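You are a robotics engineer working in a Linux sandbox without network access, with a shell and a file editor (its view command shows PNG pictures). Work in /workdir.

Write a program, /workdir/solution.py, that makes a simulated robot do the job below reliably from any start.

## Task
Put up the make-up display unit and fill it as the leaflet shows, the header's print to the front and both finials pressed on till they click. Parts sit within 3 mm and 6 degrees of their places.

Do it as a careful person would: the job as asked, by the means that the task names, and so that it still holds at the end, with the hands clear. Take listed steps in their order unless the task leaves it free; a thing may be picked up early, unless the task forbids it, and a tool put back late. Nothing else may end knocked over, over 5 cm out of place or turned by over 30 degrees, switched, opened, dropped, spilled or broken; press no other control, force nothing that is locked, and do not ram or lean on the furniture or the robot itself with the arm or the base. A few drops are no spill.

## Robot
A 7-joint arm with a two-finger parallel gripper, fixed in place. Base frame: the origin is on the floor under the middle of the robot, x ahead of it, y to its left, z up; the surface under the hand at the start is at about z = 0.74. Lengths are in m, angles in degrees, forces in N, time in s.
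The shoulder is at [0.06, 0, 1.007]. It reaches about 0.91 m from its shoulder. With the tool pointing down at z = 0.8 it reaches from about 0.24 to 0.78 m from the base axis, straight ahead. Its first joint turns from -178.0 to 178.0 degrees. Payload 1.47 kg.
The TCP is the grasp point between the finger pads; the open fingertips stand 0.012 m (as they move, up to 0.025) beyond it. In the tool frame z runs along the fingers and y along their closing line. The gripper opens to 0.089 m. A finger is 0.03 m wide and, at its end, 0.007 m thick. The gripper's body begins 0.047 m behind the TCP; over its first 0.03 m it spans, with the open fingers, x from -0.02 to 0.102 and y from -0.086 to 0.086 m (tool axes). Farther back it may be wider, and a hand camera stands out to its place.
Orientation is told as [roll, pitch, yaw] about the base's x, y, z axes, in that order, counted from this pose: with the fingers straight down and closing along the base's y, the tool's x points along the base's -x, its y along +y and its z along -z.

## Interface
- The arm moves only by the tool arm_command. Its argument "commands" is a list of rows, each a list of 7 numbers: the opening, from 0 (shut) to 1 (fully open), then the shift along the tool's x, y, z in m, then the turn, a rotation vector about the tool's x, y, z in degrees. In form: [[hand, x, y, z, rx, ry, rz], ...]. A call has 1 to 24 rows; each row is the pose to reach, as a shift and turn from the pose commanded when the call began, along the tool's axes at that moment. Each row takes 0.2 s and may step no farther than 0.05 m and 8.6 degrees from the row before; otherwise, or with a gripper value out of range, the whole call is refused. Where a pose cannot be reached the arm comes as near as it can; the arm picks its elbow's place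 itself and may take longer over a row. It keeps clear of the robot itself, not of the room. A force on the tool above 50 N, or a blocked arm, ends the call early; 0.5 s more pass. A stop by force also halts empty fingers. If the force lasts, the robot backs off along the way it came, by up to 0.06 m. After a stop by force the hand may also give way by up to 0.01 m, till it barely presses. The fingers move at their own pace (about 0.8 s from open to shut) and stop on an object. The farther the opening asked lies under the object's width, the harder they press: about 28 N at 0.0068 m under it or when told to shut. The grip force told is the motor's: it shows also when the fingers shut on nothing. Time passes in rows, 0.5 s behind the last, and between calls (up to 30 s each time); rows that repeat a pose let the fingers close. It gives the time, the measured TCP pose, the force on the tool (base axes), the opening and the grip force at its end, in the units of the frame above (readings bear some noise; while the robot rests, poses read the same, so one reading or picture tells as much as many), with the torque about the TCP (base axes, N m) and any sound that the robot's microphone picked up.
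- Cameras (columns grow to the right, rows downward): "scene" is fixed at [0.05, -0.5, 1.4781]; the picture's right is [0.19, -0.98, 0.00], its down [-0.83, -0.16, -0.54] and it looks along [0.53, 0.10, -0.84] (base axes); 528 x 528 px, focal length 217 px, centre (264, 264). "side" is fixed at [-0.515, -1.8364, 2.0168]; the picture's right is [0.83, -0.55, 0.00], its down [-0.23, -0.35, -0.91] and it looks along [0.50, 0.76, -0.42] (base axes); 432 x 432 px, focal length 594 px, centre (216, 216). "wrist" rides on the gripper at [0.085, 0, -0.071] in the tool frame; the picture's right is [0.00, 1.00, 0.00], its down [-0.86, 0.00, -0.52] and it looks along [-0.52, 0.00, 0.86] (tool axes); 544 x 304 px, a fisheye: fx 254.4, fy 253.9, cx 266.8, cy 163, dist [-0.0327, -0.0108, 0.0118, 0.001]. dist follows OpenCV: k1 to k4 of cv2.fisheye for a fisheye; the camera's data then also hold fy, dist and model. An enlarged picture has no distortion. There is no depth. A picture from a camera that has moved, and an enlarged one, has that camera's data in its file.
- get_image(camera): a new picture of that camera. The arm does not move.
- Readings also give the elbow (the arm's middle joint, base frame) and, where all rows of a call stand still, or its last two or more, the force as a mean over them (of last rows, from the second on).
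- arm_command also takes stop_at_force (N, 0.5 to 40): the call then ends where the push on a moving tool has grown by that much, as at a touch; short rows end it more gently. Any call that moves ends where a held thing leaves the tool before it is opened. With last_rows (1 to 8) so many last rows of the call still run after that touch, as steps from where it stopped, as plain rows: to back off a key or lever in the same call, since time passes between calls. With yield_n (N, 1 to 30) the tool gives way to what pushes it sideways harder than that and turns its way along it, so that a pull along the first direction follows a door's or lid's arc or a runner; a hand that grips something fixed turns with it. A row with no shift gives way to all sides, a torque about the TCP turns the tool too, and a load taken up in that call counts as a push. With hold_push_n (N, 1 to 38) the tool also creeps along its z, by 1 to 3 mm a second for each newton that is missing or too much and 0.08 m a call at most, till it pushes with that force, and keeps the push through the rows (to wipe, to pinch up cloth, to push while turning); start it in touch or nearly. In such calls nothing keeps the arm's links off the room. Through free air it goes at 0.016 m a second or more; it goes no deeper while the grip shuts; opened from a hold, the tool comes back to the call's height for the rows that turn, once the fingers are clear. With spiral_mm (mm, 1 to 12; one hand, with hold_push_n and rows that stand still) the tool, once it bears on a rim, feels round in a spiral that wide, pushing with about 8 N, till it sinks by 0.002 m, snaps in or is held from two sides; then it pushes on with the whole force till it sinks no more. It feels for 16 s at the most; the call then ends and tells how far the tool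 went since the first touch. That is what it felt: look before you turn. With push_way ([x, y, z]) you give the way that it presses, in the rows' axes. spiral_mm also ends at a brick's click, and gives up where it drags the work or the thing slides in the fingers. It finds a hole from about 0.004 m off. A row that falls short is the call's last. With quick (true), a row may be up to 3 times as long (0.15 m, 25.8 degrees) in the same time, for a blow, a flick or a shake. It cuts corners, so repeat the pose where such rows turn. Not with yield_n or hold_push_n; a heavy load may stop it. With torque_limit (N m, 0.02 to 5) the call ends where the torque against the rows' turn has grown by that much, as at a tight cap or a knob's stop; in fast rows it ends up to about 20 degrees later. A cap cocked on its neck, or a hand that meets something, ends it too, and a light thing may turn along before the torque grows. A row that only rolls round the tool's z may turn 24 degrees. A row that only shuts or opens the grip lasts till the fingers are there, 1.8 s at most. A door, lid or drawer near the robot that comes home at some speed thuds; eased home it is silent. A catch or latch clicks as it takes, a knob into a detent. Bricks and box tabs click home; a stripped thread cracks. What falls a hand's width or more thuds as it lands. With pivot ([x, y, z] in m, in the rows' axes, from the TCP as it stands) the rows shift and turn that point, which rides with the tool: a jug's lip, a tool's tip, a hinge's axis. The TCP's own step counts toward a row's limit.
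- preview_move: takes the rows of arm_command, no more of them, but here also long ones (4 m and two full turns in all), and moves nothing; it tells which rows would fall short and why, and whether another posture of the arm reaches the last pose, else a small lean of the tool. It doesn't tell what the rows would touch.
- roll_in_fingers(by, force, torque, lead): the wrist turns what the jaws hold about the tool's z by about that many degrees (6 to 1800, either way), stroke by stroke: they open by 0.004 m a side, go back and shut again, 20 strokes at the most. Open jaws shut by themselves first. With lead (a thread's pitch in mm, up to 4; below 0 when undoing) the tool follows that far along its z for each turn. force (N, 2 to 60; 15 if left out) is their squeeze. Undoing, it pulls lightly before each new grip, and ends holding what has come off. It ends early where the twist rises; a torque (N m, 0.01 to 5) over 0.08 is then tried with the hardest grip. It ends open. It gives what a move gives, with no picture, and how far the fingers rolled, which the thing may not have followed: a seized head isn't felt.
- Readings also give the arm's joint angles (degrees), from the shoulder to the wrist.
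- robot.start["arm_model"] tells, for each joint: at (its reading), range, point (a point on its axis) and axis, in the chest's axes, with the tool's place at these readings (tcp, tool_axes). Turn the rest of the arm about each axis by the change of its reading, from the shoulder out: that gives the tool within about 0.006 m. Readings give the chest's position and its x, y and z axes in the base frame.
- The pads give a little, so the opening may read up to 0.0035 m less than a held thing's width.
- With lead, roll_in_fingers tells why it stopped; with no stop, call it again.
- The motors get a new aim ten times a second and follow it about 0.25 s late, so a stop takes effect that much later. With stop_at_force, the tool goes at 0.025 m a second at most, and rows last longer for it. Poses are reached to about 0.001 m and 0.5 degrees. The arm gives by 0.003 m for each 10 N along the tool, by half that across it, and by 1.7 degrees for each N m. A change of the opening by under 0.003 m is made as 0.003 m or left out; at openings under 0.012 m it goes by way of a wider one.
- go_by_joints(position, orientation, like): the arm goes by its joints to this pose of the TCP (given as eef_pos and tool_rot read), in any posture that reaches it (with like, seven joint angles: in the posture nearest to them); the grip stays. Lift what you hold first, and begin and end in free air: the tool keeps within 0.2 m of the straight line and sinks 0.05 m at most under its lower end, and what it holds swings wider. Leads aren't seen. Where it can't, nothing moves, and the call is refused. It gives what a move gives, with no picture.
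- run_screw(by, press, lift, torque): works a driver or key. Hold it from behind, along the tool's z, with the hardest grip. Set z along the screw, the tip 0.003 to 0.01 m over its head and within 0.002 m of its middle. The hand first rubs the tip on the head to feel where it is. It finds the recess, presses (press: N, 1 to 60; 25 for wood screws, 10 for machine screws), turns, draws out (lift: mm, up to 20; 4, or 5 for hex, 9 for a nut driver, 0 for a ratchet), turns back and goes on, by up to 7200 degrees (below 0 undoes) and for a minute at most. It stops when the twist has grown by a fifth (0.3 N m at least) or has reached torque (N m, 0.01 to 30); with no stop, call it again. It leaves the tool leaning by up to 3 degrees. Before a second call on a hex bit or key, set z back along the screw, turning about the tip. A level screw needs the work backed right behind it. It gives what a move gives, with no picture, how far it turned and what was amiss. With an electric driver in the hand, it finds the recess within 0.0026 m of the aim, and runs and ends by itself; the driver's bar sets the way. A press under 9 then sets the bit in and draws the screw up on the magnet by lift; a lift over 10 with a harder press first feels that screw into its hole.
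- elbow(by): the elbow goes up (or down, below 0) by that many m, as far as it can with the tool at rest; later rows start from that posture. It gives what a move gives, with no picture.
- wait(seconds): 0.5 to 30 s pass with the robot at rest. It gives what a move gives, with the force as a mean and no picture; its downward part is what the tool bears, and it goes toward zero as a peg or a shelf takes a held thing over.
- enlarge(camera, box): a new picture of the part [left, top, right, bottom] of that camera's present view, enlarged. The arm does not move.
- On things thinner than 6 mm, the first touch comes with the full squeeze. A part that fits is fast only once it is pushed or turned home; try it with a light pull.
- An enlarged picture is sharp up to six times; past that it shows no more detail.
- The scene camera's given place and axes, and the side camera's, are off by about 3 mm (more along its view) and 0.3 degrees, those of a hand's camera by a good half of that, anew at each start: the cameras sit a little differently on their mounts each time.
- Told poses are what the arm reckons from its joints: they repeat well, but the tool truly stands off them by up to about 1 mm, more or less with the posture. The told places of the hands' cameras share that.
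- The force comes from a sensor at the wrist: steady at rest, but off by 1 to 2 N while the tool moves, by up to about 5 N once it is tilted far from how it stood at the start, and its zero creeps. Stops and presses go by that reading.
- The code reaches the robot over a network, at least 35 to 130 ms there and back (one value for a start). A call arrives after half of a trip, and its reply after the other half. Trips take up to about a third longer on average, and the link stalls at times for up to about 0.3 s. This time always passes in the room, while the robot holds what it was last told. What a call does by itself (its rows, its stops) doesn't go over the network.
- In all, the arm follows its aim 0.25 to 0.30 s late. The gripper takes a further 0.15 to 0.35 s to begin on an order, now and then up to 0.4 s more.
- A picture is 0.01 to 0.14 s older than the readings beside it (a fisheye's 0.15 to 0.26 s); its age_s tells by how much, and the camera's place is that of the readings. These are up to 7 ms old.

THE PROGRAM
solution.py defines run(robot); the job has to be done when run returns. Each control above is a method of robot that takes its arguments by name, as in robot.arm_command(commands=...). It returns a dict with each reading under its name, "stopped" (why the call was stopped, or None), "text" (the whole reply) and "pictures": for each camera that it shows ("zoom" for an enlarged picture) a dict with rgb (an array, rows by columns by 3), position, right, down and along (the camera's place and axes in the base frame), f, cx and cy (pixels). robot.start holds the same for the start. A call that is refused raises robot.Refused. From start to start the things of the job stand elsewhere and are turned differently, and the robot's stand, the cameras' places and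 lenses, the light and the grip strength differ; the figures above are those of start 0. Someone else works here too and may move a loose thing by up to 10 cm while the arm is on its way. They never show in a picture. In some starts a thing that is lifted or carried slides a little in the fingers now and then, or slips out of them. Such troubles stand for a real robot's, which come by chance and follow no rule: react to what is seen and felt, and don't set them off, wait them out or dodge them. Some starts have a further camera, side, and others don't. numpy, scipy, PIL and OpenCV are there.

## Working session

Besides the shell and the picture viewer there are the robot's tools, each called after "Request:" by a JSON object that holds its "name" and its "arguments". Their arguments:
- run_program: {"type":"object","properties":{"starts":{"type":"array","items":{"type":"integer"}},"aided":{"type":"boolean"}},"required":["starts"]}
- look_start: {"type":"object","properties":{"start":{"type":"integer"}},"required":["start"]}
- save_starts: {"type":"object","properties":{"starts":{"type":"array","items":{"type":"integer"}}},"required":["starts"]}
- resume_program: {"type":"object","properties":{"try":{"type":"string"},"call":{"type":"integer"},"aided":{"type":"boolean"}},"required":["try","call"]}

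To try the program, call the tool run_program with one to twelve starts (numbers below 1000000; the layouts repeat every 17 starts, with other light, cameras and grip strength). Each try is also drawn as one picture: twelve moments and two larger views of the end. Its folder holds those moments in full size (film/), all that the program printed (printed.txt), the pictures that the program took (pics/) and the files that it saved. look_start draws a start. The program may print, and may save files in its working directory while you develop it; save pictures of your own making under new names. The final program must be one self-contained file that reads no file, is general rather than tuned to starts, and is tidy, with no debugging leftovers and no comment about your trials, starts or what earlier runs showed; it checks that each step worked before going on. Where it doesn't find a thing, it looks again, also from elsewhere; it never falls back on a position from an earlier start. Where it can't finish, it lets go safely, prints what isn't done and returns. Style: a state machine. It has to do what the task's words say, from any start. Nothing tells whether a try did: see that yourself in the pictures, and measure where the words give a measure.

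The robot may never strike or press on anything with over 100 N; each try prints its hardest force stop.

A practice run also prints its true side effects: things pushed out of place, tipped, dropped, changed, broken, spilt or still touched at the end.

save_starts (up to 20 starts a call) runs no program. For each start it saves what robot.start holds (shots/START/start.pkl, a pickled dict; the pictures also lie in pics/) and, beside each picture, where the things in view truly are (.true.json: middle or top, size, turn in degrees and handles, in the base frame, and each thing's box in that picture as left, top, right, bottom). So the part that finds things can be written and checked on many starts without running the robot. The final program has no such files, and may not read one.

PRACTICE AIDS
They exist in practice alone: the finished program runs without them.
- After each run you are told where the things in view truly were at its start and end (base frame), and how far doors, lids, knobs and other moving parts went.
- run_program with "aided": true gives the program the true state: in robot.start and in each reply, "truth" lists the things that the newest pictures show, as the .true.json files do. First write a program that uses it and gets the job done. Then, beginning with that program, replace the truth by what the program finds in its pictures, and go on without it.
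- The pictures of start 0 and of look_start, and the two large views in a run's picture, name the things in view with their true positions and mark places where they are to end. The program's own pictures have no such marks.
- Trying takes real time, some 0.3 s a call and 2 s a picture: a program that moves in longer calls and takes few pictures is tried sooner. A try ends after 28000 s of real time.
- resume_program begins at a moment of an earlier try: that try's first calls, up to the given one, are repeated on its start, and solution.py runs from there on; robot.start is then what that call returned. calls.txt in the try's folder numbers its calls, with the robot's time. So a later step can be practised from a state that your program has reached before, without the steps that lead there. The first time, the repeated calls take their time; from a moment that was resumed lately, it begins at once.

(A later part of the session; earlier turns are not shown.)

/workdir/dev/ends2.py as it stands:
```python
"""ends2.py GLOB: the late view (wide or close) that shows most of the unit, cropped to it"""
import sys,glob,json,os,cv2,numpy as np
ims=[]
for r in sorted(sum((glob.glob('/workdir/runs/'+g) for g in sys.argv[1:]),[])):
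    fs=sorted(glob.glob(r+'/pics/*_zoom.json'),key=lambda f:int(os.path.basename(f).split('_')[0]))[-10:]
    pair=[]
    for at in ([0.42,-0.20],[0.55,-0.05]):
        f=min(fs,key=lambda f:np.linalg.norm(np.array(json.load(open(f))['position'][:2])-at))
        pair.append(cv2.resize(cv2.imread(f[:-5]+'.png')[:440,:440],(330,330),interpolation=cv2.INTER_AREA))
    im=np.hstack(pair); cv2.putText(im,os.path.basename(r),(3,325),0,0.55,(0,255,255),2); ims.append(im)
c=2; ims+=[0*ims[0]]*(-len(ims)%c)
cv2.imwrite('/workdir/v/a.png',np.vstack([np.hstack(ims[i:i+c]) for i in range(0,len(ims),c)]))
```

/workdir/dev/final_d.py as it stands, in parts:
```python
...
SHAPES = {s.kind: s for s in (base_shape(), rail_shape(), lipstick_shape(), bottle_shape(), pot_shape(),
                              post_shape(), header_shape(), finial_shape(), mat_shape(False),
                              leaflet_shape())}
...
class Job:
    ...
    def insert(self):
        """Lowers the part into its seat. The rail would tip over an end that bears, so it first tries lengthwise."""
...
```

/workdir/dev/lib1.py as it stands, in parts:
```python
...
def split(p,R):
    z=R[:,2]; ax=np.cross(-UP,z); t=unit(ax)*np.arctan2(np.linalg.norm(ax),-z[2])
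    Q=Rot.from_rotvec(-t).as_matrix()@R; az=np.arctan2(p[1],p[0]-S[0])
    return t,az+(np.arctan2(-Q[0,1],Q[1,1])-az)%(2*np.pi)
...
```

View /workdir/v/a.png

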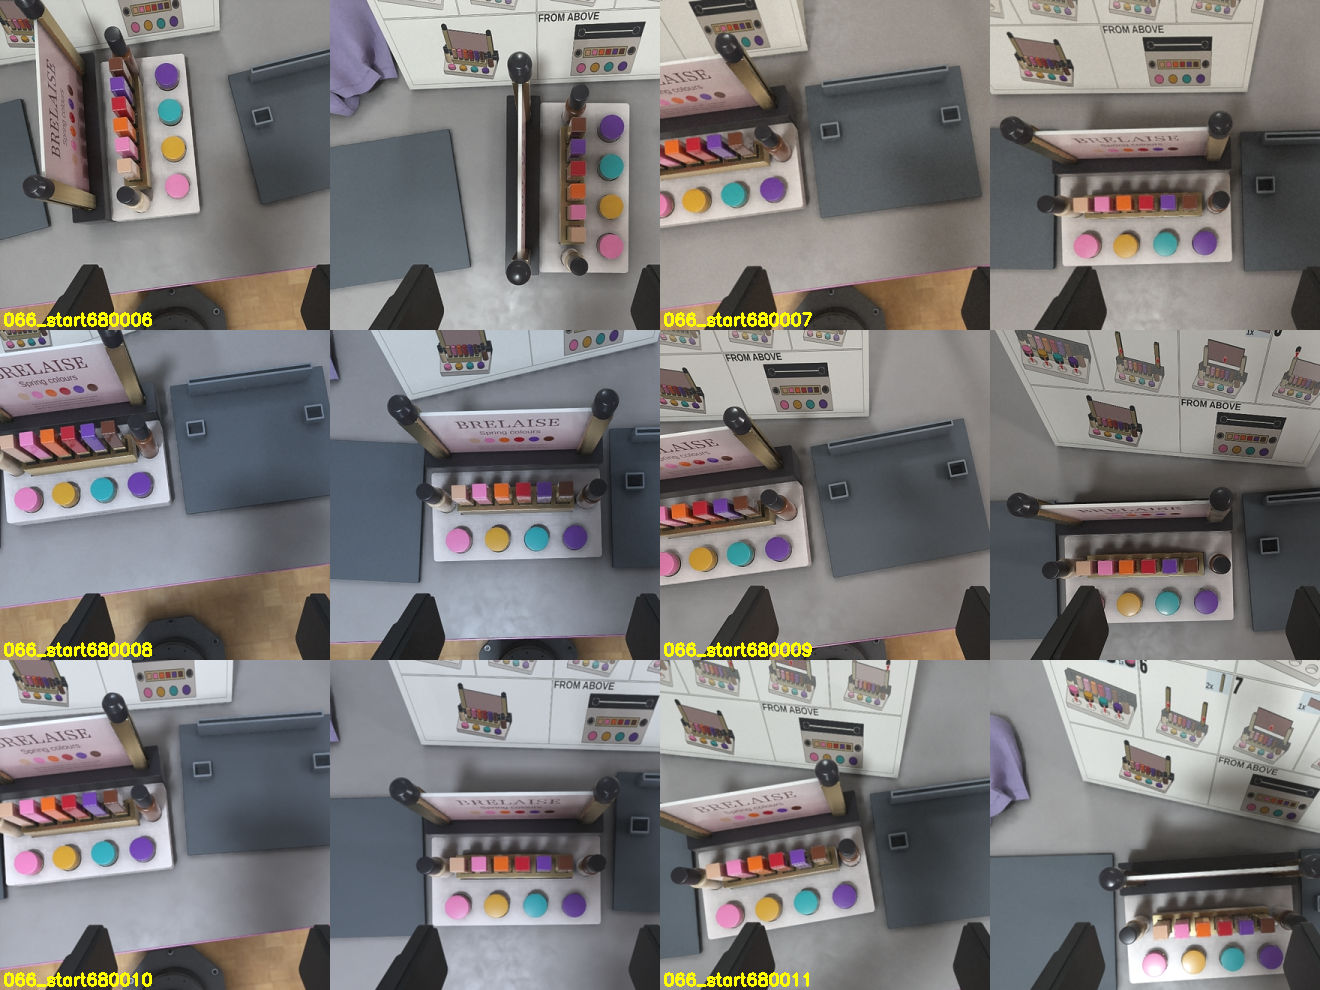

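Request:
{"name": "run_program", "arguments": {"starts": [510011,680012,680013,680014,680015,680016]}}

```text
start 510011: the program ran to its end; ended at 906 s after 634 calls; force stops 0; side effects: none; picture: runs/067_start510011/film.png
truly, at the start (base frame, m): tester unit base middle [0.489, -0.071, 0.763], turned -88.0 degrees; lipstick rail middle [0.378, 0.278, 0.764], turned -96.0 degrees; beige tester lipstick middle [0.431, 0.185, 0.785], turned 70.0 degrees; pink tester lipstick middle [0.61, 0.369, 0.777], turned 99.0 degrees; orange tester lipstick middle [0.551, 0.226, 0.785], turned 91.0 degrees; red tester lipstick middle [0.469, 0.41, 0.749], turned 74.0 degrees; purple tester lipstick middle [0.653, 0.208, 0.749], turned -74.0 degrees; brown tester lipstick middle [0.596, 0.262, 0.785], turned -62.0 degrees; pink shadow pot middle [0.384, -0.454, 0.76], turned 75.0 degrees; gold shadow pot middle [0.418, -0.242, 0.76], turned -179.0 degrees; teal shadow pot middle [0.336, -0.375, 0.752], turned 53.0 degrees; purple shadow pot middle [0.485, -0.397, 0.76], turned -2.0 degrees; light foundation bottle middle [0.314, -0.293, 0.754], turned -90.0 degrees; dark foundation bottle middle [0.478, -0.318, 0.792], turned -74.0 degrees; grooved post middle [0.507, -0.26, 0.818], turned -90.0 degrees; grooved post middle [0.507, -0.46, 0.818], turned -90.0 degrees
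truly, at the end (base frame, m): tester unit base middle [0.489, -0.071, 0.763], turned -88.0 degrees; lipstick rail middle [0.486, -0.072, 0.769], turned 92.0 degrees; beige tester lipstick middle [0.483, -0.003, 0.798], turned 2.0 degrees; pink tester lipstick middle [0.485, -0.03, 0.798], turned -88.0 degrees; orange tester lipstick middle [0.486, -0.058, 0.798], turned -88.0 degrees; red tester lipstick middle [0.487, -0.086, 0.798], turned 2.0 degrees; purple tester lipstick middle [0.488, -0.114, 0.798], turned 2.0 degrees; brown tester lipstick middle [0.489, -0.142, 0.798], turned -88.0 degrees; pink shadow pot middle [0.423, 0.016, 0.766], turned 137.0 degrees; gold shadow pot middle [0.425, -0.044, 0.766], turned 109.0 degrees; teal shadow pot middle [0.427, -0.104, 0.766], turned -41.0 degrees; purple shadow pot middle [0.429, -0.164, 0.766], turned 46.0 degrees; light foundation bottle middle [0.481, 0.038, 0.797], turned 35.0 degrees; dark foundation bottle middle [0.489, -0.181, 0.797], turned -64.0 degrees; grooved post middle [0.553, 0.036, 0.823], turned -88.0 degrees; grooved post middle [0.561, -0.174, 0.823], turned -88.0 degrees
carry: the arm didn't get where it should (stopped in row 5: the held thing left the tool; the commanded pose is now the measured one)
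carry: the arm didn't get where it should (stopped in row 4: the held thing left the tool; the commanded pose is now the measured one)
The display unit is up and filled.

start 680012: the program ran to its end; ended at 686 s after 494 calls; force stops 0; side effects: none; picture: runs/067_start680012/film.png
truly, at the start (base frame, m): tester unit base middle [0.482, -0.12, 0.763], turned -90.0 degrees; lipstick rail middle [0.359, 0.286, 0.764], turned 125.0 degrees; beige tester lipstick middle [0.391, 0.125, 0.785], turned 139.0 degrees; pink tester lipstick middle [0.549, 0.201, 0.785], turned -117.0 degrees; orange tester lipstick middle [0.551, 0.158, 0.785], turned -82.0 degrees; red tester lipstick middle [0.45, 0.212, 0.785], turned 124.0 degrees; purple tester lipstick middle [0.566, 0.288, 0.785], turned 138.0 degrees; brown tester lipstick middle [0.413, 0.172, 0.785], turned -63.0 degrees; pink shadow pot middle [0.38, -0.432, 0.76], turned -25.0 degrees; gold shadow pot middle [0.425, -0.309, 0.76], turned -93.0 degrees; teal shadow pot middle [0.477, -0.448, 0.76], turned -153.0 degrees; purple shadow pot middle [0.44, -0.518, 0.76], turned -106.0 degrees; light foundation bottle middle [0.315, -0.325, 0.754], turned 87.0 degrees; dark foundation bottle middle [0.527, -0.393, 0.792], turned -33.0 degrees; grooved post middle [0.515, -0.315, 0.818], turned -93.0 degrees; grooved post middle [0.505, -0.515, 0.818], turned -93.0 degrees
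truly, at the end (base frame, m): tester unit base middle [0.482, -0.12, 0.763], turned -90.0 degrees; lipstick rail middle [0.478, -0.12, 0.769], turned -90.0 degrees; beige tester lipstick middle [0.479, -0.05, 0.798], turned 89.0 degrees; pink tester lipstick middle [0.478, -0.079, 0.798], turned 90.0 degrees; orange tester lipstick middle [0.479, -0.106, 0.798], turned 180.0 degrees; red tester lipstick middle [0.479, -0.134, 0.798], turned -1.0 degrees; purple tester lipstick middle [0.478, -0.163, 0.798], turned 0.0 degrees; brown tester lipstick middle [0.479, -0.19, 0.798], turned 179.0 degrees; pink shadow pot middle [0.418, -0.03, 0.766], turned 26.0 degrees; gold shadow pot middle [0.418, -0.09, 0.766], turned -50.0 degrees; teal shadow pot middle [0.418, -0.151, 0.766], turned 158.0 degrees; purple shadow pot middle [0.419, -0.211, 0.766], turned 131.0 degrees; light foundation bottle middle [0.477, -0.009, 0.797], turned -1.0 degrees; dark foundation bottle middle [0.478, -0.23, 0.797], turned -67.0 degrees; grooved post middle [0.55, -0.015, 0.823], turned -90.0 degrees; grooved post middle [0.55, -0.225, 0.823], turned -90.0 degrees
The display unit is up and filled.

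start 680013: the program ran to its end; ended at 955 s after 669 calls; force stops 0; side effects: none; picture: runs/067_start680013/film.png
truly, at the start (base frame, m): tester unit base middle [0.482, -0.07, 0.763], turned -90.0 degrees; lipstick rail middle [0.529, 0.227, 0.764], turned 1.0 degrees; beige tester lipstick middle [0.58, 0.103, 0.785], turned -39.0 degrees; pink tester lipstick middle [0.376, 0.242, 0.785], turned 10.0 degrees; orange tester lipstick middle [0.422, 0.369, 0.777], turned 100.0 degrees; red tester lipstick middle [0.541, 0.108, 0.785], turned 147.0 degrees; purple tester lipstick middle [0.317, 0.164, 0.749], turned 4.0 degrees; brown tester lipstick middle [0.635, 0.162, 0.749], turned 10.0 degrees; pink shadow pot middle [0.379, -0.404, 0.758], turned 87.0 degrees; gold shadow pot middle [0.602, -0.507, 0.758], turned -153.0 degrees; teal shadow pot middle [0.436, -0.463, 0.76], turned -91.0 degrees; purple shadow pot middle [0.449, -0.379, 0.76], turned 163.0 degrees; light foundation bottle middle [0.554, -0.327, 0.792], turned 5.0 degrees; dark foundation bottle middle [0.353, -0.314, 0.784], turned -163.0 degrees; grooved post middle [0.528, -0.262, 0.818], turned -91.0 degrees; grooved post middle [0.526, -0.462, 0.818], turned -91.0 degrees
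truly, at the end (base frame, m): tester unit base middle [0.482, -0.07, 0.763], turned -90.0 degrees; lipstick rail middle [0.479, -0.071, 0.769], turned -90.0 degrees; beige tester lipstick middle [0.479, -0.001, 0.798], turned 0.0 degrees; pink tester lipstick middle [0.479, -0.029, 0.798], turned -90.0 degrees; orange tester lipstick middle [0.479, -0.057, 0.798], turned 0.0 degrees; red tester lipstick middle [0.479, -0.085, 0.798], turned 0.0 degrees; purple tester lipstick middle [0.478, -0.113, 0.798], turned -179.0 degrees; brown tester lipstick middle [0.479, -0.141, 0.798], turned 90.0 degrees; pink shadow pot middle [0.419, 0.02, 0.766], turned -95.0 degrees; gold shadow pot middle [0.418, -0.041, 0.766], turned -135.0 degrees; teal shadow pot middle [0.419, -0.1, 0.766], turned -38.0 degrees; purple shadow pot middle [0.418, -0.16, 0.766], turned -124.0 degrees; light foundation bottle middle [0.479, 0.04, 0.797], turned 106.0 degrees; dark foundation bottle middle [0.478, -0.18, 0.797], turned 168.0 degrees; grooved post middle [0.55, 0.034, 0.823], turned -90.0 degrees; grooved post middle [0.55, -0.176, 0.823], turned -90.0 degrees
carry: the arm didn't get where it should (stopped in row 17: the held thing left the tool; the commanded pose is now the measured one)
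carry: the arm didn't get where it should (it fell short)
The display unit is up and filled.

start 680014: the program ran to its end; ended at 754 s after 547 calls; force stops 0; side effects: none; picture: runs/067_start680014/film.png
truly, at the start (base frame, m): tester unit base middle [0.532, -0.12, 0.763], turned -90.0 degrees; lipstick rail middle [0.562, 0.312, 0.764], turned -48.0 degrees; beige tester lipstick middle [0.696, 0.057, 0.749], turned 21.0 degrees; pink tester lipstick middle [0.533, 0.163, 0.785], turned 115.0 degrees; orange tester lipstick middle [0.569, 0.117, 0.785], turned 134.0 degrees; red tester lipstick middle [0.658, 0.121, 0.785], turned -128.0 degrees; purple tester lipstick middle [0.476, 0.134, 0.785], turned -50.0 degrees; brown tester lipstick middle [0.661, 0.196, 0.785], turned 34.0 degrees; pink shadow pot middle [0.403, -0.324, 0.757], turned -22.0 degrees; gold shadow pot middle [0.463, -0.529, 0.76], turned 90.0 degrees; teal shadow pot middle [0.391, -0.506, 0.752], turned 109.0 degrees; purple shadow pot middle [0.498, -0.362, 0.76], turned 175.0 degrees; light foundation bottle middle [0.465, -0.435, 0.792], turned 28.0 degrees; dark foundation bottle middle [0.401, -0.381, 0.784], turned -136.0 degrees; grooved post middle [0.557, -0.31, 0.818], turned -90.0 degrees; grooved post middle [0.557, -0.51, 0.818], turned -90.0 degrees
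truly, at the end (base frame, m): tester unit base middle [0.532, -0.12, 0.763], turned -90.0 degrees; lipstick rail middle [0.528, -0.121, 0.769], turned -90.0 degrees; beige tester lipstick middle [0.528, -0.051, 0.798], turned -90.0 degrees; pink tester lipstick middle [0.529, -0.079, 0.798], turned 90.0 degrees; orange tester lipstick middle [0.529, -0.107, 0.798], turned 0.0 degrees; red tester lipstick middle [0.528, -0.135, 0.798], turned 90.0 degrees; purple tester lipstick middle [0.529, -0.163, 0.798], turned -180.0 degrees; brown tester lipstick middle [0.529, -0.191, 0.798], turned -90.0 degrees; pink shadow pot middle [0.469, -0.031, 0.766], turned 100.0 degrees; gold shadow pot middle [0.467, -0.09, 0.766], turned 150.0 degrees; teal shadow pot middle [0.469, -0.151, 0.766], turned 8.0 degrees; purple shadow pot middle [0.468, -0.211, 0.766], turned 165.0 degrees; light foundation bottle middle [0.528, -0.009, 0.797], turned 7.0 degrees; dark foundation bottle middle [0.528, -0.229, 0.797], turned -165.0 degrees; grooved post middle [0.6, -0.016, 0.823], turned -90.0 degrees; grooved post middle [0.6, -0.225, 0.823], turned -90.0 degrees
carry: the arm didn't get where it should (stopped in row 4: the held thing left the tool; the commanded pose is now the measured one)
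The display unit is up and filled.

start 680015: the program ran to its end; ended at 694 s after 501 calls; force stops 0; side effects: none; picture: runs/067_start680015/film.png
truly, at the start (base frame, m): tester unit base middle [0.482, -0.02, 0.763], turned -90.0 degrees; lipstick rail middle [0.355, 0.318, 0.762], turned 66.0 degrees; beige tester lipstick middle [0.466, 0.265, 0.785], turned 155.0 degrees; pink tester lipstick middle [0.594, 0.194, 0.785], turned -82.0 degrees; orange tester lipstick middle [0.586, 0.279, 0.785], turned -166.0 degrees; red tester lipstick middle [0.52, 0.165, 0.785], turned 48.0 degrees; purple tester lipstick middle [0.534, 0.208, 0.785], turned -82.0 degrees; brown tester lipstick middle [0.526, 0.325, 0.785], turned 125.0 degrees; pink shadow pot middle [0.357, -0.373, 0.758], turned -170.0 degrees; gold shadow pot middle [0.437, -0.196, 0.76], turned 158.0 degrees; teal shadow pot middle [0.339, -0.226, 0.752], turned 29.0 degrees; purple shadow pot middle [0.527, -0.293, 0.76], turned 87.0 degrees; light foundation bottle middle [0.442, -0.316, 0.792], turned 38.0 degrees; dark foundation bottle middle [0.319, -0.311, 0.754], turned -91.0 degrees; grooved post middle [0.507, -0.21, 0.818], turned -90.0 degrees; grooved post middle [0.507, -0.41, 0.818], turned -90.0 degrees
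truly, at the end (base frame, m): tester unit base middle [0.482, -0.02, 0.763], turned -90.0 degrees; lipstick rail middle [0.478, -0.02, 0.769], turned -90.0 degrees; beige tester lipstick middle [0.479, 0.05, 0.798], turned 89.0 degrees; pink tester lipstick middle [0.479, 0.021, 0.798], turned 180.0 degrees; orange tester lipstick middle [0.478, -0.007, 0.798], turned 90.0 degrees; red tester lipstick middle [0.478, -0.034, 0.798], turned 0.0 degrees; purple tester lipstick middle [0.478, -0.063, 0.798], turned -180.0 degrees; brown tester lipstick middle [0.478, -0.091, 0.798], turned 180.0 degrees; pink shadow pot middle [0.419, 0.07, 0.766], turned 10.0 degrees; gold shadow pot middle [0.419, 0.009, 0.766], turned 141.0 degrees; teal shadow pot middle [0.418, -0.049, 0.766], turned 57.0 degrees; purple shadow pot middle [0.418, -0.11, 0.766], turned 95.0 degrees; light foundation bottle middle [0.478, 0.09, 0.797], turned 172.0 degrees; dark foundation bottle middle [0.477, -0.13, 0.797], turned -173.0 degrees; grooved post middle [0.55, 0.085, 0.823], turned -90.0 degrees; grooved post middle [0.55, -0.124, 0.823], turned -90.0 degrees
The display unit is up and filled.

start 680016: the program ran to its end; ended at 979 s after 712 calls; force stops 0; side effects: none; picture: runs/067_start680016/film.png
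truly, at the start (base frame, m): tester unit base middle [0.537, -0.12, 0.763], turned -91.0 degrees; lipstick rail middle [0.457, 0.201, 0.764], turned -92.0 degrees; beige tester lipstick middle [0.362, 0.104, 0.749], turned 110.0 degrees; pink tester lipstick middle [0.643, 0.044, 0.785], turned -148.0 degrees; orange tester lipstick middle [0.564, 0.364, 0.749], turned 13.0 degrees; red tester lipstick middle [0.363, 0.188, 0.749], turned 88.0 degrees; purple tester lipstick middle [0.505, 0.219, 0.785], turned 99.0 degrees; brown tester lipstick middle [0.626, 0.207, 0.785], turned 151.0 degrees; pink shadow pot middle [0.54, -0.458, 0.76], turned 61.0 degrees; gold shadow pot middle [0.482, -0.306, 0.76], turned -92.0 degrees; teal shadow pot middle [0.467, -0.477, 0.76], turned -177.0 degrees; purple shadow pot middle [0.419, -0.367, 0.757], turned 163.0 degrees; light foundation bottle middle [0.512, -0.378, 0.792], turned -23.0 degrees; dark foundation bottle middle [0.583, -0.402, 0.792], turned 158.0 degrees; grooved post middle [0.572, -0.31, 0.818], turned -92.0 degrees; grooved post middle [0.566, -0.51, 0.818], turned -92.0 degrees
truly, at the end (base frame, m): tester unit base middle [0.537, -0.12, 0.763], turned -91.0 degrees; lipstick rail middle [0.533, -0.12, 0.769], turned 89.0 degrees; beige tester lipstick middle [0.535, -0.05, 0.798], turned 0.0 degrees; pink tester lipstick middle [0.534, -0.078, 0.798], turned 179.0 degrees; orange tester lipstick middle [0.533, -0.106, 0.798], turned -91.0 degrees; red tester lipstick middle [0.533, -0.134, 0.798], turned -91.0 degrees; purple tester lipstick middle [0.532, -0.162, 0.798], turned 89.0 degrees; brown tester lipstick middle [0.532, -0.19, 0.798], turned 0.0 degrees; pink shadow pot middle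 [0.475, -0.029, 0.766], turned 152.0 degrees; gold shadow pot middle [0.474, -0.088, 0.766], turned -37.0 degrees; teal shadow pot middle [0.473, -0.149, 0.766], turned 88.0 degrees; purple shadow pot middle [0.471, -0.208, 0.766], turned 32.0 degrees; light foundation bottle middle [0.535, -0.009, 0.797], turned -38.0 degrees; dark foundation bottle middle [0.531, -0.23, 0.797], turned 121.0 degrees; grooved post middle [0.607, -0.016, 0.823], turned -91.0 degrees; grooved post middle [0.603, -0.226, 0.823], turned -91.0 degrees
carry: the arm didn't get where it should (stopped in row 3: the held thing left the tool; the commanded pose is now the measured one)
carry: the arm didn't get where it should (stopped in row 4: the held thing left the tool; the commanded pose is now the measured one)
approach: the right finial isn't where it was
The display unit is up and filled.
```

```bash
cd /workdir && python3 dev/ends2.py '067*'; for d in runs/06[567]*; do echo "$d clicks: $(grep -ci click $d/calls.txt) thuds: $(grep -ci thud $d/calls.txt) same: $(cmp -s $d/solution.py solution.py && echo y)"; done; head -5 runs/067_start680013/calls.txt | cut -c1-300; cat dev/slips.py | head -30
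```

```text
runs/065_start680000 clicks: 0 thuds: 0 same: y
runs/065_start680001 clicks: 0 thuds: 0 same: y
runs/065_start680002 clicks: 0 thuds: 0 same: y
runs/065_start680003 clicks: 0 thuds: 0 same: y
runs/065_start680004 clicks: 0 thuds: 0 same: y
runs/065_start680005 clicks: 0 thuds: 0 same: y
runs/066_start680006 clicks: 0 thuds: 0 same: y
runs/066_start680007 clicks: 0 thuds: 0 same: y
runs/066_start680008 clicks: 0 thuds: 0 same: y
runs/066_start680009 clicks: 0 thuds: 0 same: y
runs/066_start680010 clicks: 0 thuds: 0 same: y
runs/066_start680011 clicks: 0 thuds: 0 same: y
runs/067_start510011 clicks: 0 thuds: 0 same: y
runs/067_start680012 clicks: 0 thuds: 0 same: y
runs/067_start680013 clicks: 0 thuds: 0 same: y
runs/067_start680014 clicks: 0 thuds: 0 same: y
runs/067_start680015 clicks: 0 thuds: 0 same: y
runs/067_start680016 clicks: 0 thuds: 0 same: y
1 2.2 s arm_command
2 5.9 s go_by_joints
3 6.0 s get_image
4 6.1 s enlarge
5 7.8 s go_by_joints
import glob,re,sys,numpy as np
for f in sorted(glob.glob('/workdir/runs/0[12]*/log.txt')+glob.glob('/workdir/runs/0[3-9]*/log.txt')):
    L=open(f).read().split('\n'); name=None; state=None; gp=None; gt=None; ncall=0
    for i,l in enumerate(L):
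        m=re.match(r'== (\w+) after #(\d+) (.*)',l)
        if m: state,name=m[1],m[3]; ncall=0
        m=re.search(r'-> t([\d.]+) p(\[.*?\])',l)
        if m:
            t,p=float(m[1]),np.array(eval(m[2])); ncall+=1
            if state=='grasp': gp,gt=p,t
        if l.startswith('!! TROUBLE') and ('left the tool' in l or 'slipped' in l) and gp is not None:
            print(f.split('/')[-2],name,state,'call',ncall,'dt %.1f'%(t-gt),'dxy %.0f dz %.0f'%(np.linalg.norm((p-gp)[:2])*1000,(p-gp)[2]*1000),p.round(3),re.search(r'row \d+|slipped',l)[0])
```

View /workdir/v/a.png

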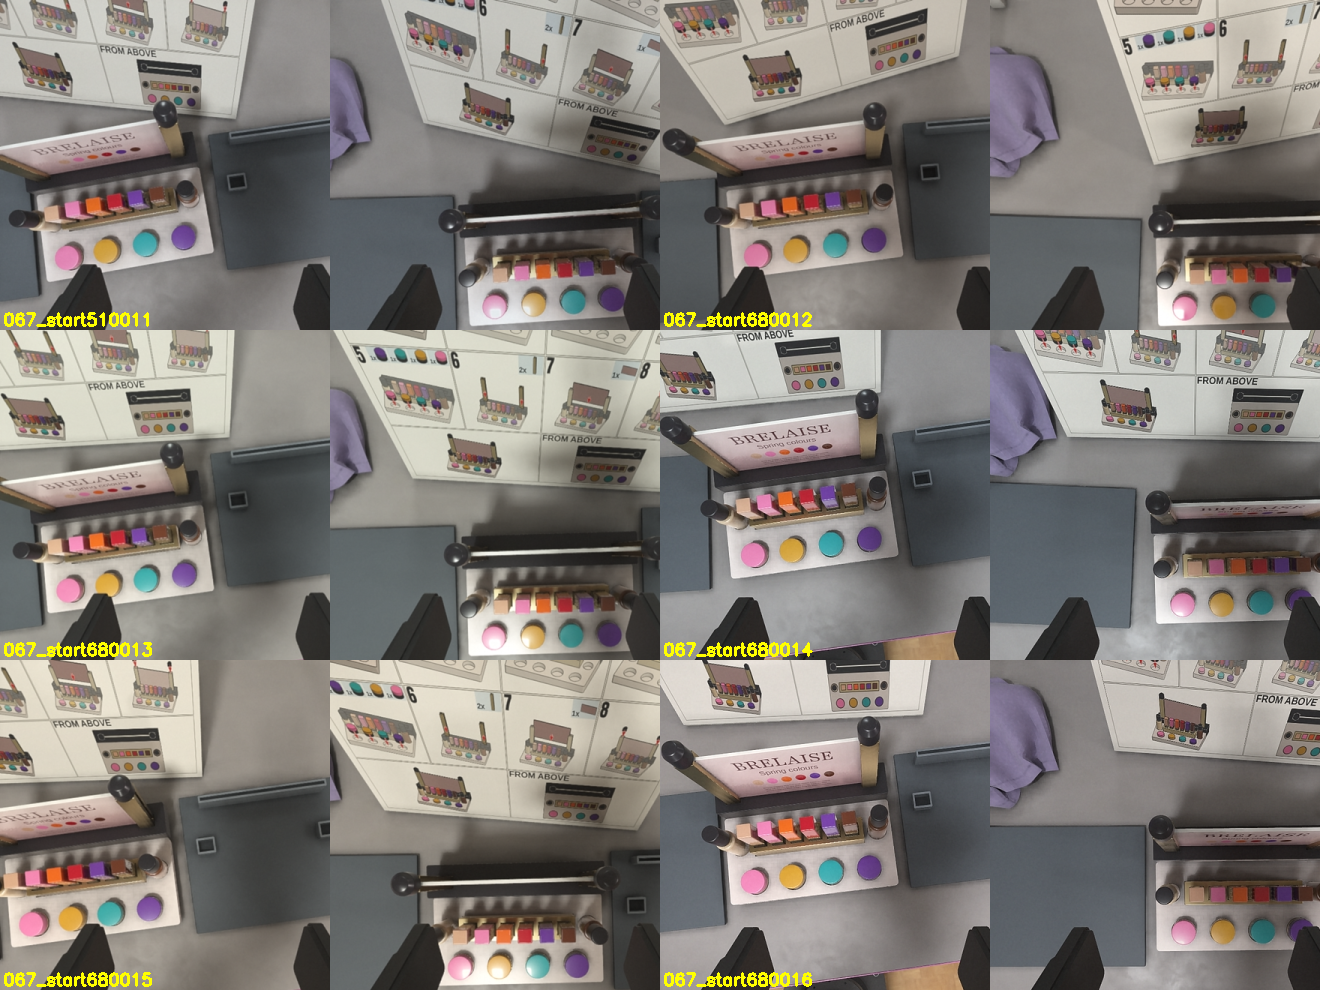

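```bash
cd /workdir && cat runs/067_start680013/printed.txt | cut -c1-200; grep -l "truly" -r runs/067_start680013 | head; sed -n 1,153p src/60_arm.py; grep -n "SEATS" -A22 src/25_parts.py src/45_scene.py | sed -n 1,50p
```

```text
carry: the arm didn't get where it should (stopped in row 17: the held thing left the tool; the commanded pose is now the measured one)
carry: the arm didn't get where it should (it fell short)
The display unit is up and filled.


# ------------------------------------------------------------- moving the arm

ROW_STEP, ROW_TURN, MOST_ROWS = 0.046, 8.0, 24
CLEAR_HEIGHT = 1.1
PRESS_STEP = 3 * MM
ELBOW_DRIFT, WOUND_UP = 20, 70  # of the third joint: from where the elbow is raised, and where that won't do


class Trouble(Exception):
    """Something isn't as it should be; the text says what."""


class Arm:
    def __init__(self, robot):
        self.robot, self.reply, self.mount = robot, robot.start, CAMERA_MOUNT
        self.opening = FULL_OPENING
        self.grip = None  # the tool's pose in the axes of the thing that it holds
        self.clicks = 0  # heard so far
        self._lens = None

    @property
    def tool(self):
        axes = Rotation.from_euler("xyz", self.reply["tool_rot"], degrees=True).as_matrix()
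        return pose(self.reply["eef_pos"], axes) @ FINGERS_DOWN

    @property
    def width(self):
        return self.reply["gripper_width"]

    @property
    def drift(self):
        """Straight moves let the elbow wander, till the joints reach their ends."""
        return abs(self.reply["joint angles"][2])

    def rows(self, poses, **options):
        """One call through these poses; tells whether it got to the last one unhindered."""
        steps = inverse(self.tool) @ np.asarray(poses)
        rows = np.c_[np.full(len(steps), self.opening / FULL_OPENING), place_of(steps), turn_of(steps)]
        self.reply = self.robot.arm_command(commands=rows.tolist(), **options)
        self.clicks += any(sound in str(self.reply.get("heard")) for sound in ("snap", "click"))
        distance, angle = apart(self.tool, poses[-1])
        return not self.reply["stopped"] and distance < 0.006 and angle < 2.5

    def follow(self, path, step=ROW_STEP, rest=0, **options):
        """Goes along a path of poses that lie close together."""
        while True:
            picked, last = [], self.tool
            while len(picked) < MOST_ROWS - rest and len(path):
                distance, angle = apart(last, path[:60])
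                count = max(1, np.logical_and.accumulate((distance <= step) & (angle <= ROW_TURN)).sum())
                last, path = path[count - 1], path[count:]
                picked.append(last)
            if not self.rows(picked + [last] * rest * (not len(path)), **options):
                return False
            if not len(path):
                return True

    def within_reach(self, poses):
        return drawn_in(poses, np.zeros(3) if self.grip is None else place_of(inverse(self.grip)))

    def _path(self, stops, step):
        stops = [self.tool, *stops]
        return self.within_reach(np.concatenate([line(a, b, step, 2) for a, b in zip(stops, stops[1:])]))

    def go(self, *stops, rest=0, step=ROW_STEP):
        """Goes straight from stop to stop in free air."""
        there = self.follow(self._path(stops, step / 4), step, rest)
        if not (there or self.reply["stopped"]) and apart(self.tool, stops[-1])[0] < 0.02:
            there = self.follow(self._path(stops[-1:], step / 4), step, rest)
        if not there:
            raise Trouble(f"the arm didn't get where it should ({self.reply['stopped'] or 'it fell short'})")

    def come_down_to(self, goal, **options):
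        """Goes level till it is over the goal, and then straight down."""
        self.go(shifted(goal, (self.tool[2, 3] - goal[2, 3]) * Z), goal, **options)

    def feel(self, stops, force, step, rest=0):
        """Creeps from stop to stop till it is there or touches; tells whether it touched."""
        self.follow(self._path(stops, 0.99 * step), step, rest, stop_at_force=force)
        return bool(self.reply["stopped"])

    def worm_down(self, force):
        """Pushes down, feeling round for the hole if it bears on a rim."""
        tool = self.tool
        self.rows([tool] * 4, hold_push_n=force, spiral_mm=3, push_way=(-tool[2, :3]).tolist())

    def wipe(self, way, force):
        """Goes sideways while it keeps pushing down."""
        tool = self.tool
        self.rows(shifted(tool, np.outer(np.linspace(0, 1, MOST_ROWS), way * [1, 1, 0])), hold_push_n=force,
                  push_way=(-tool[2, :3]).tolist())

    def press(self, most):
        """Pushes down harder step by step till it clicks, and lets up again; tells whether it clicked.

        The arm gives under the load, also sideways, so each step aims at the first place anew.
        """
        start, clicks, zero = self.tool, self.clicks, self.reply["wrist_force"][2]
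        wound = np.eye(4)  # how far the commanded pose has got ahead of the tool
        for _ in range(MOST_ROWS):
            goal = shifted(start, (self.tool[2, 3] - start[2, 3] - PRESS_STEP) * Z)
            wound = wound @ inverse(self.tool) @ goal
            self.rows([goal] * 2)
            if (self.clicks > clicks or self.reply["stopped"] or self.reply["wrist_force"][2] - zero > most
                    or start[2, 3] - self.tool[2, 3] > 0.016):
                break
        if not self.reply["stopped"]:
            self.rows(line(self.tool, self.tool @ inverse(wound), 0.01, 2))
        return self.clicks > clicks

    def open_to(self, opening):
        self.opening = opening
        self.rows([self.tool])

    def withdraw(self):
        """Goes up and then in toward the shoulder, each as far as the arm can."""
        self.follow(line(self.tool, shifted(self.tool, max(CLEAR_HEIGHT - self.tool[2, 3], 0) * Z), 0.01, 2))
        inner = 0.45 * heading(bearing(place_of(self.tool))) + CLEAR_HEIGHT * Z
        self.follow(line(self.tool, shifted(self.tool, inner - place_of(self.tool)), 0.01, 2))

    def jump(self, goal):
        """Goes by the joints into the posture that the plans count on, if it may. Needs free air."""
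        angles = Rotation.from_matrix((goal @ FINGERS_DOWN)[:3, :3]).as_euler("xyz", degrees=True)
        try:
            self.reply = self.robot.go_by_joints(position=place_of(goal).tolist(), orientation=angles.tolist(),
                                                 like=posture(goal).angles.tolist())
        except self.robot.Refused:
            return False
        return not self.reply["stopped"]

    def keep_elbow_up(self):
        if self.drift > ELBOW_DRIFT:
            self.reply = self.robot.elbow(by=0.2)

    def wide_view(self):
        self._lens = self.robot.get_image(camera="wrist")["pictures"]["wrist"]
        return View(self._lens, self.width, self.mount)

    def close_view(self, points=None, margin=15):
        """An enlarged picture that takes in the points, or else the whole middle of the view."""
        wide = View(self._lens, self.width, self.mount)
        wide.camera = self.tool @ self.mount
        size = np.array(wide.rgb.shape[1::-1])
        half, centre = size.min() // 2 - 2, wide.centre
        if points is not None:
            pixels = np.clip(wide.project(points), 0, size)
            half = min(half, max(48, np.ptp(pixels, axis=0).max() / 2 + margin))
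            centre = (pixels.min(0) + pixels.max(0)) / 2
        centre = np.clip(centre, half, size - half)
        box = [int(v) for v in (*(centre.round() - int(half)), *(centre.round() + int(half)))]
        return View(self.robot.enlarge(camera="wrist", box=box)["pictures"]["zoom"], self.width, self.mount)
src/25_parts.py:141:SEATS = (seats(2, "rail", [None], "base", [RAIL_SLOT], TRAY_TOP, 11)
src/25_parts.py-142-         + seats(3, "lipstick", ["beige", "pink", "orange", "red", "purple", "brown"], "rail", POCKETS, RAIL_TOP, 24)
src/25_parts.py-143-         + seats(4, "bottle", ["light", "dark"], "base", BOTTLE_WELLS, TRAY_TOP, 11)
src/25_parts.py-144-         + seats(5, "pot", ["pink", "gold", "teal", "purple"], "base", POT_WELLS, TRAY_TOP, 11)
src/25_parts.py-145-         + seats(6, "post", [None] * 2, "base", SOCKETS, BAR_TOP, 33)
src/25_parts.py-146-         + seats(7, "header", [None], "posts", [(0, 0)], POST_TOP, 102)
src/25_parts.py-147-         + seats(8, "finial", [None] * 2, "post", [(0, 0)] * 2, PIN_TOP, PIN_TOP - POST_TOP))
--
src/45_scene.py:19:              + [Thing(seat.name, SHAPES[seat.kind], np.eye(4), seat.paint) for seat in SEATS])
src/45_scene.py-20-    return sorted(things, key=lambda t: ((FIXTURE_KINDS + PART_KINDS).index(t.kind), t.paint in DULL_PAINTS))
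src/45_scene.py-21-
src/45_scene.py-22-
src/45_scene.py-23-def equal_turns(shape, step=15):
src/45_scene.py-24-    """The turns about its own z that leave a shape as it is."""
src/45_scene.py-25-    return turn(np.arange(0, 360, 360 / shape.symmetry if shape.symmetry else step)[:, None] * Z)
src/45_scene.py-26-
src/45_scene.py-27-
src/45_scene.py-28-def turned_like(shape, frame, model):
src/45_scene.py-29-    """The pose that equals frame for this shape and is turned most like the model."""
src/45_scene.py-30-    if not shape.symmetry:
src/45_scene.py-31-        return pose(place_of(frame), (turn(swing(model[:3, 2], frame[:3, 2])) @ model)[:3, :3])
src/45_scene.py-32-    frames = frame @ equal_turns(shape)
src/45_scene.py-33-    return frames[(frames[:, :3, 0] @ model[:3, 0]).argmax()]
src/45_scene.py-34-
src/45_scene.py-35-
src/45_scene.py-36-def levelled(frame):
src/45_scene.py-37-    """A pose that is nearly upright, put upright and, if it is near one, on a level that things stand on."""
src/45_scene.py-38-    off = min(LEVELS - frame[2, 3], key=abs)
src/45_scene.py-39-    return shifted(turned_about(frame, place_of(frame), swing(frame[:3, 2], Z)), off * (abs(off) < 2.5 * MM) * Z)
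src/45_scene.py-40-
src/45_scene.py-41-
--
src/45_scene.py:123:        carriers = [self.occupant(s) for s in SEATS if s.name in names]
src/45_scene.py-124-        return carriers if all(carriers) else []
src/45_scene.py-125-
src/45_scene.py-126-    def seat_pose(self, seat):
src/45_scene.py-127-        """Where a part stands when it is home."""
src/45_scene.py-128-        frames = [turned_like(c.shape, c.pose, self.things["base"].pose) for c in self.carriers(seat)]
src/45_scene.py-129-        if not frames:
src/45_scene.py-130-            return None
src/45_scene.py-131-        mouths = [apply(frame, seat.mouth[None])[0] for frame in frames]
src/45_scene.py-132-        across = mouths[-1] - mouths[0] if len(frames) > 1 else frames[0][:3, 0]
src/45_scene.py-133-        return pose(np.mean(mouths, axis=0) - seat.depth * Z) @ turn(bearing(across) * Z)
src/45_scene.py-134-
src/45_scene.py-135-    def occupant(self, seat):
src/45_scene.py-136-        """The part that sits in a seat, if it is the right one."""
src/45_scene.py-137-        goal = self.seat_pose(seat)
src/45_scene.py-138-        for thing in self.things.values() if goal is not None else ():
src/45_scene.py-139-            if (thing.kind, thing.paint) == (seat.kind, seat.paint):
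src/45_scene.py-140-                distance, angle = apart(turned_like(thing.shape, thing.pose, goal), goal)
```

View /workdir/runs/067_start680016/film.png

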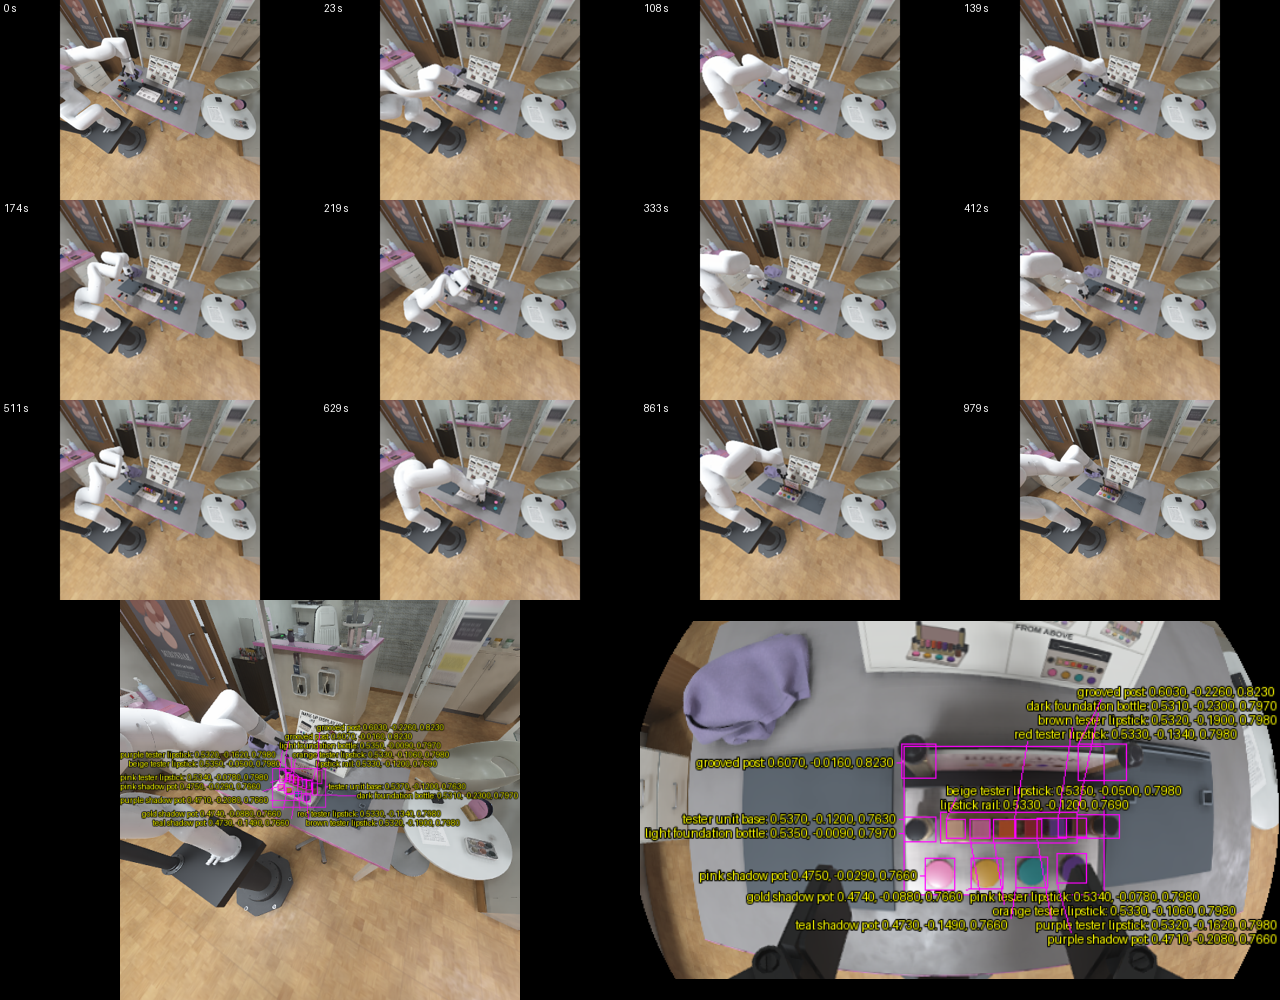

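```bash
cd /workdir && cat > dev/meas_d.py <<'EOF'
import numpy as np, sys
sys.path.insert(0,'/workdir')
import solution as S
# base x y yaw | rail, 6 lipsticks, 4 pots, 2 bottles, 2 posts (mm), as told after the runs
T={
680000:"548 -119 -90 544 -120 545 -50 544 -78 544 -106 544 -134 544 -162 544 -190 484 -29 484 -89 484 -149 483 -210 544 -10 543 -230 617 -15 615 -225",
680001:"582 -70 -90 578 -71 579 0 579 -29 579 -57 579 -85 578 -112 579 -141 519 20 518 -40 518 -100 518 -159 578 40 579 -180 650 35 650 -175",
680002:"532 -120 -90 529 -121 529 -51 529 -79 529 -107 528 -135 529 -163 529 -191 469 -30 469 -91 469 -150 469 -210 528 -10 529 -230 600 -15 600 -225",
680003:"669 -29 -90 666 -29 666 41 666 13 666 -16 666 -44 666 -72 667 -100 605 60 606 1 606 -60 606 -120 665 81 667 -140 737 77 738 -134",
680004:"435 -79 5 436 -83 366 -88 394 -86 422 -84 450 -82 478 -80 506 -77 350 -151 410 -145 470 -141 530 -135 325 -92 544 -73 325 -20 534 -2",
680005:"540 -69 -93 536 -69 540 2 539 -27 538 -55 536 -82 534 -110 533 -139 481 24 477 -35 475 -96 472 -155 541 40 530 -179 613 33 603 -177",
680006:"602 -101 -2 602 -105 532 -103 561 -104 588 -104 617 -105 645 -106 672 -107 509 -162 569 -164 630 -166 690 -168 492 -102 711 -109 499 -30 709 -37",
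680007:"582 30 -90 577 30 577 99 577 72 578 44 578 15 578 -13 577 -41 519 120 517 60 518 0 518 -61 579 141 578 -80 650 135 650 -75",
680008:"632 -20 -90 629 -21 628 49 629 22 629 -7 629 -35 629 -62 629 -90 568 70 569 10 568 -51 569 -110 629 90 628 -130 700 85 700 -125",
680009:"532 30 -90 529 31 529 101 529 73 529 45 529 16 529 -12 529 -39 469 120 468 60 469 0 469 -60 528 141 529 -80 600 135 600 -75",
680010:"578 -18 -91 575 -18 575 53 576 25 575 -4 574 -32 574 -60 574 -87 515 73 515 13 514 -47 512 -106 575 92 572 -128 648 86 644 -125",
680011:"489 -71 -88 485 -72 483 -2 484 -30 485 -58 486 -86 487 -114 488 -142 422 17 425 -44 427 -104 429 -163 482 38 490 -181 553 37 561 -173",
510011:"489 -71 -88 486 -72 483 -3 485 -30 486 -58 487 -86 488 -114 489 -142 423 16 425 -44 427 -104 429 -164 481 38 489 -181 553 36 561 -174",
680012:"482 -120 -90 478 -120 479 -50 478 -79 479 -106 479 -134 478 -163 479 -190 418 -30 418 -90 418 -151 419 -211 477 -9 478 -230 550 -15 550 -225",
680013:"482 -70 -90 479 -71 479 -1 479 -29 479 -57 479 -85 478 -113 479 -141 419 20 418 -41 419 -100 418 -160 479 40 478 -180 550 34 550 -176",
680014:"532 -120 -90 528 -121 528 -51 529 -79 529 -107 528 -135 529 -163 529 -191 469 -31 467 -90 469 -151 468 -211 528 -9 528 -229 600 -16 600 -225",
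680015:"482 -20 -90 478 -20 479 50 479 21 478 -7 478 -34 478 -63 478 -91 419 70 419 9 418 -49 418 -110 478 90 477 -130 550 85 550 -124",
680016:"537 -120 -91 533 -120 535 -50 534 -78 533 -106 533 -134 532 -162 532 -190 475 -29 474 -88 473 -149 471 -208 535 -9 531 -230 607 -16 603 -226",
}
nom=np.array([(0,-3.7)]+[(x,-3.7) for x in (-70,-42,-14,14,42,70)]+[(x,-63.7) for x in (-90,-30,30,90)]+[(-110,-3.7),(110,-3.7),(-105,68.2),(105,68.2)])
print(S.RAIL_SLOT,S.POCKETS,S.POT_WELLS,S.BOTTLE_WELLS,S.SOCKETS,S.SHAPES['base'].middle)
for k,v in T.items():
    a=np.array(v.split(),float); p=a[3:].reshape(-1,2)-a[:2]
    best=min((np.linalg.norm(p@np.array([[np.cos(t),-np.sin(t)],[np.sin(t),np.cos(t)]])-nom,axis=1).max()) for t in np.radians([a[2]]))
    print(k,'worst offset %.1f mm'%best)
EOF
python3 dev/meas_d.py; cat runs/06[567]*/printed.txt | sed 's/row [0-9]*/row N/' | sort | uniq -c; rm -rf dev/src_d; cp -r src dev/src_d; cmp solution.py dev/final_d.py && echo same; sed -n 1,40p solution.py; grep -n -i "start [0-9]\|trial\|debug\|earlier run\|TODO" solution.py
```

```text
(0, -4) [(-70.0, 0), (-42.0, 0), (-14.0, 0), (14.0, 0), (42.0, 0), (70.0, 0)] [(-90, -64), (-30, -64), (30, -64), (90, -64)] [(-110, -4), (110, -4)] [(-105, 68), (105, 68)] [0.    0.    0.023]
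680000 worst offset 1.6 mm
680001 worst offset 1.2 mm
680002 worst offset 1.2 mm
680003 worst offset 2.0 mm
680004 worst offset 1.3 mm
680005 worst offset 1.5 mm
680006 worst offset 1.3 mm
680007 worst offset 1.6 mm
680008 worst offset 1.2 mm
680009 worst offset 1.2 mm
680010 worst offset 1.3 mm
680011 worst offset 1.0 mm
510011 worst offset 1.8 mm
680012 worst offset 1.6 mm
680013 worst offset 1.2 mm
680014 worst offset 1.3 mm
680015 worst offset 1.3 mm
680016 worst offset 1.1 mm
     18 The display unit is up and filled.
      1 approach: the right finial isn't where it was
      1 carry: the arm didn't get where it should (it fell short)
      8 carry: the arm didn't get where it should (stopped in row N: the held thing left the tool; the commanded pose is now the measured one)
      1 grasp: the fingers didn't close on the rail
same
"""Puts up the make-up display unit and fills it as the leaflet shows.

Every thing on the table has a shape model. Things are found by colour in
several pictures of the wrist camera and placed exactly by fitting the model's
edges. Grasps and routes are planned against those models, and a state machine
takes the parts through the leaflet's steps, checking each one by eye.
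"""
from collections import Counter, namedtuple
from copy import copy
from enum import Enum, auto
from functools import cached_property, lru_cache
from itertools import product

import cv2
import numpy as np
from scipy import ndimage
from scipy.spatial.transform import Rotation

# ------------------------------------------------------------------ geometry
# Poses are 4 x 4 matrices, lengths are in m, angles in degrees.

MM = 0.001
X, Y, Z = np.eye(3)


def unit(v):
    v = np.asarray(v, float)
    return v / np.maximum(np.linalg.norm(v, axis=-1, keepdims=True), 1e-12)


def dot(a, b):
    return np.sum(a * b, axis=-1)


def pose(place=(0, 0, 0), axes=None):
    place = np.asarray(place, float)
    axes = np.eye(3) if axes is None else np.asarray(axes, float)
    out = np.zeros(np.broadcast_shapes(place.shape[:-1], axes.shape[:-2]) + (4, 4))
    out[..., :3, :3], out[..., :3, 3], out[..., 3, 3] = axes, place, 1
    return out
892:        trials = (pose(middle + steps[..., :3]) @ turn(steps[..., 3:].reshape(-1, 3)).reshape(-1, tries, 4, 4)
894:        trials[..., 2, 3] += np.maximum(TABLE_Z - lowest(shape, trials), 0)
895:        trials = trials if free else rested(shape, trials, scene)
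896:        scores = mean_colour(thing, trials, colours)
897:        frames = trials[np.arange(len(frames)), scores.argmax(1)]
```

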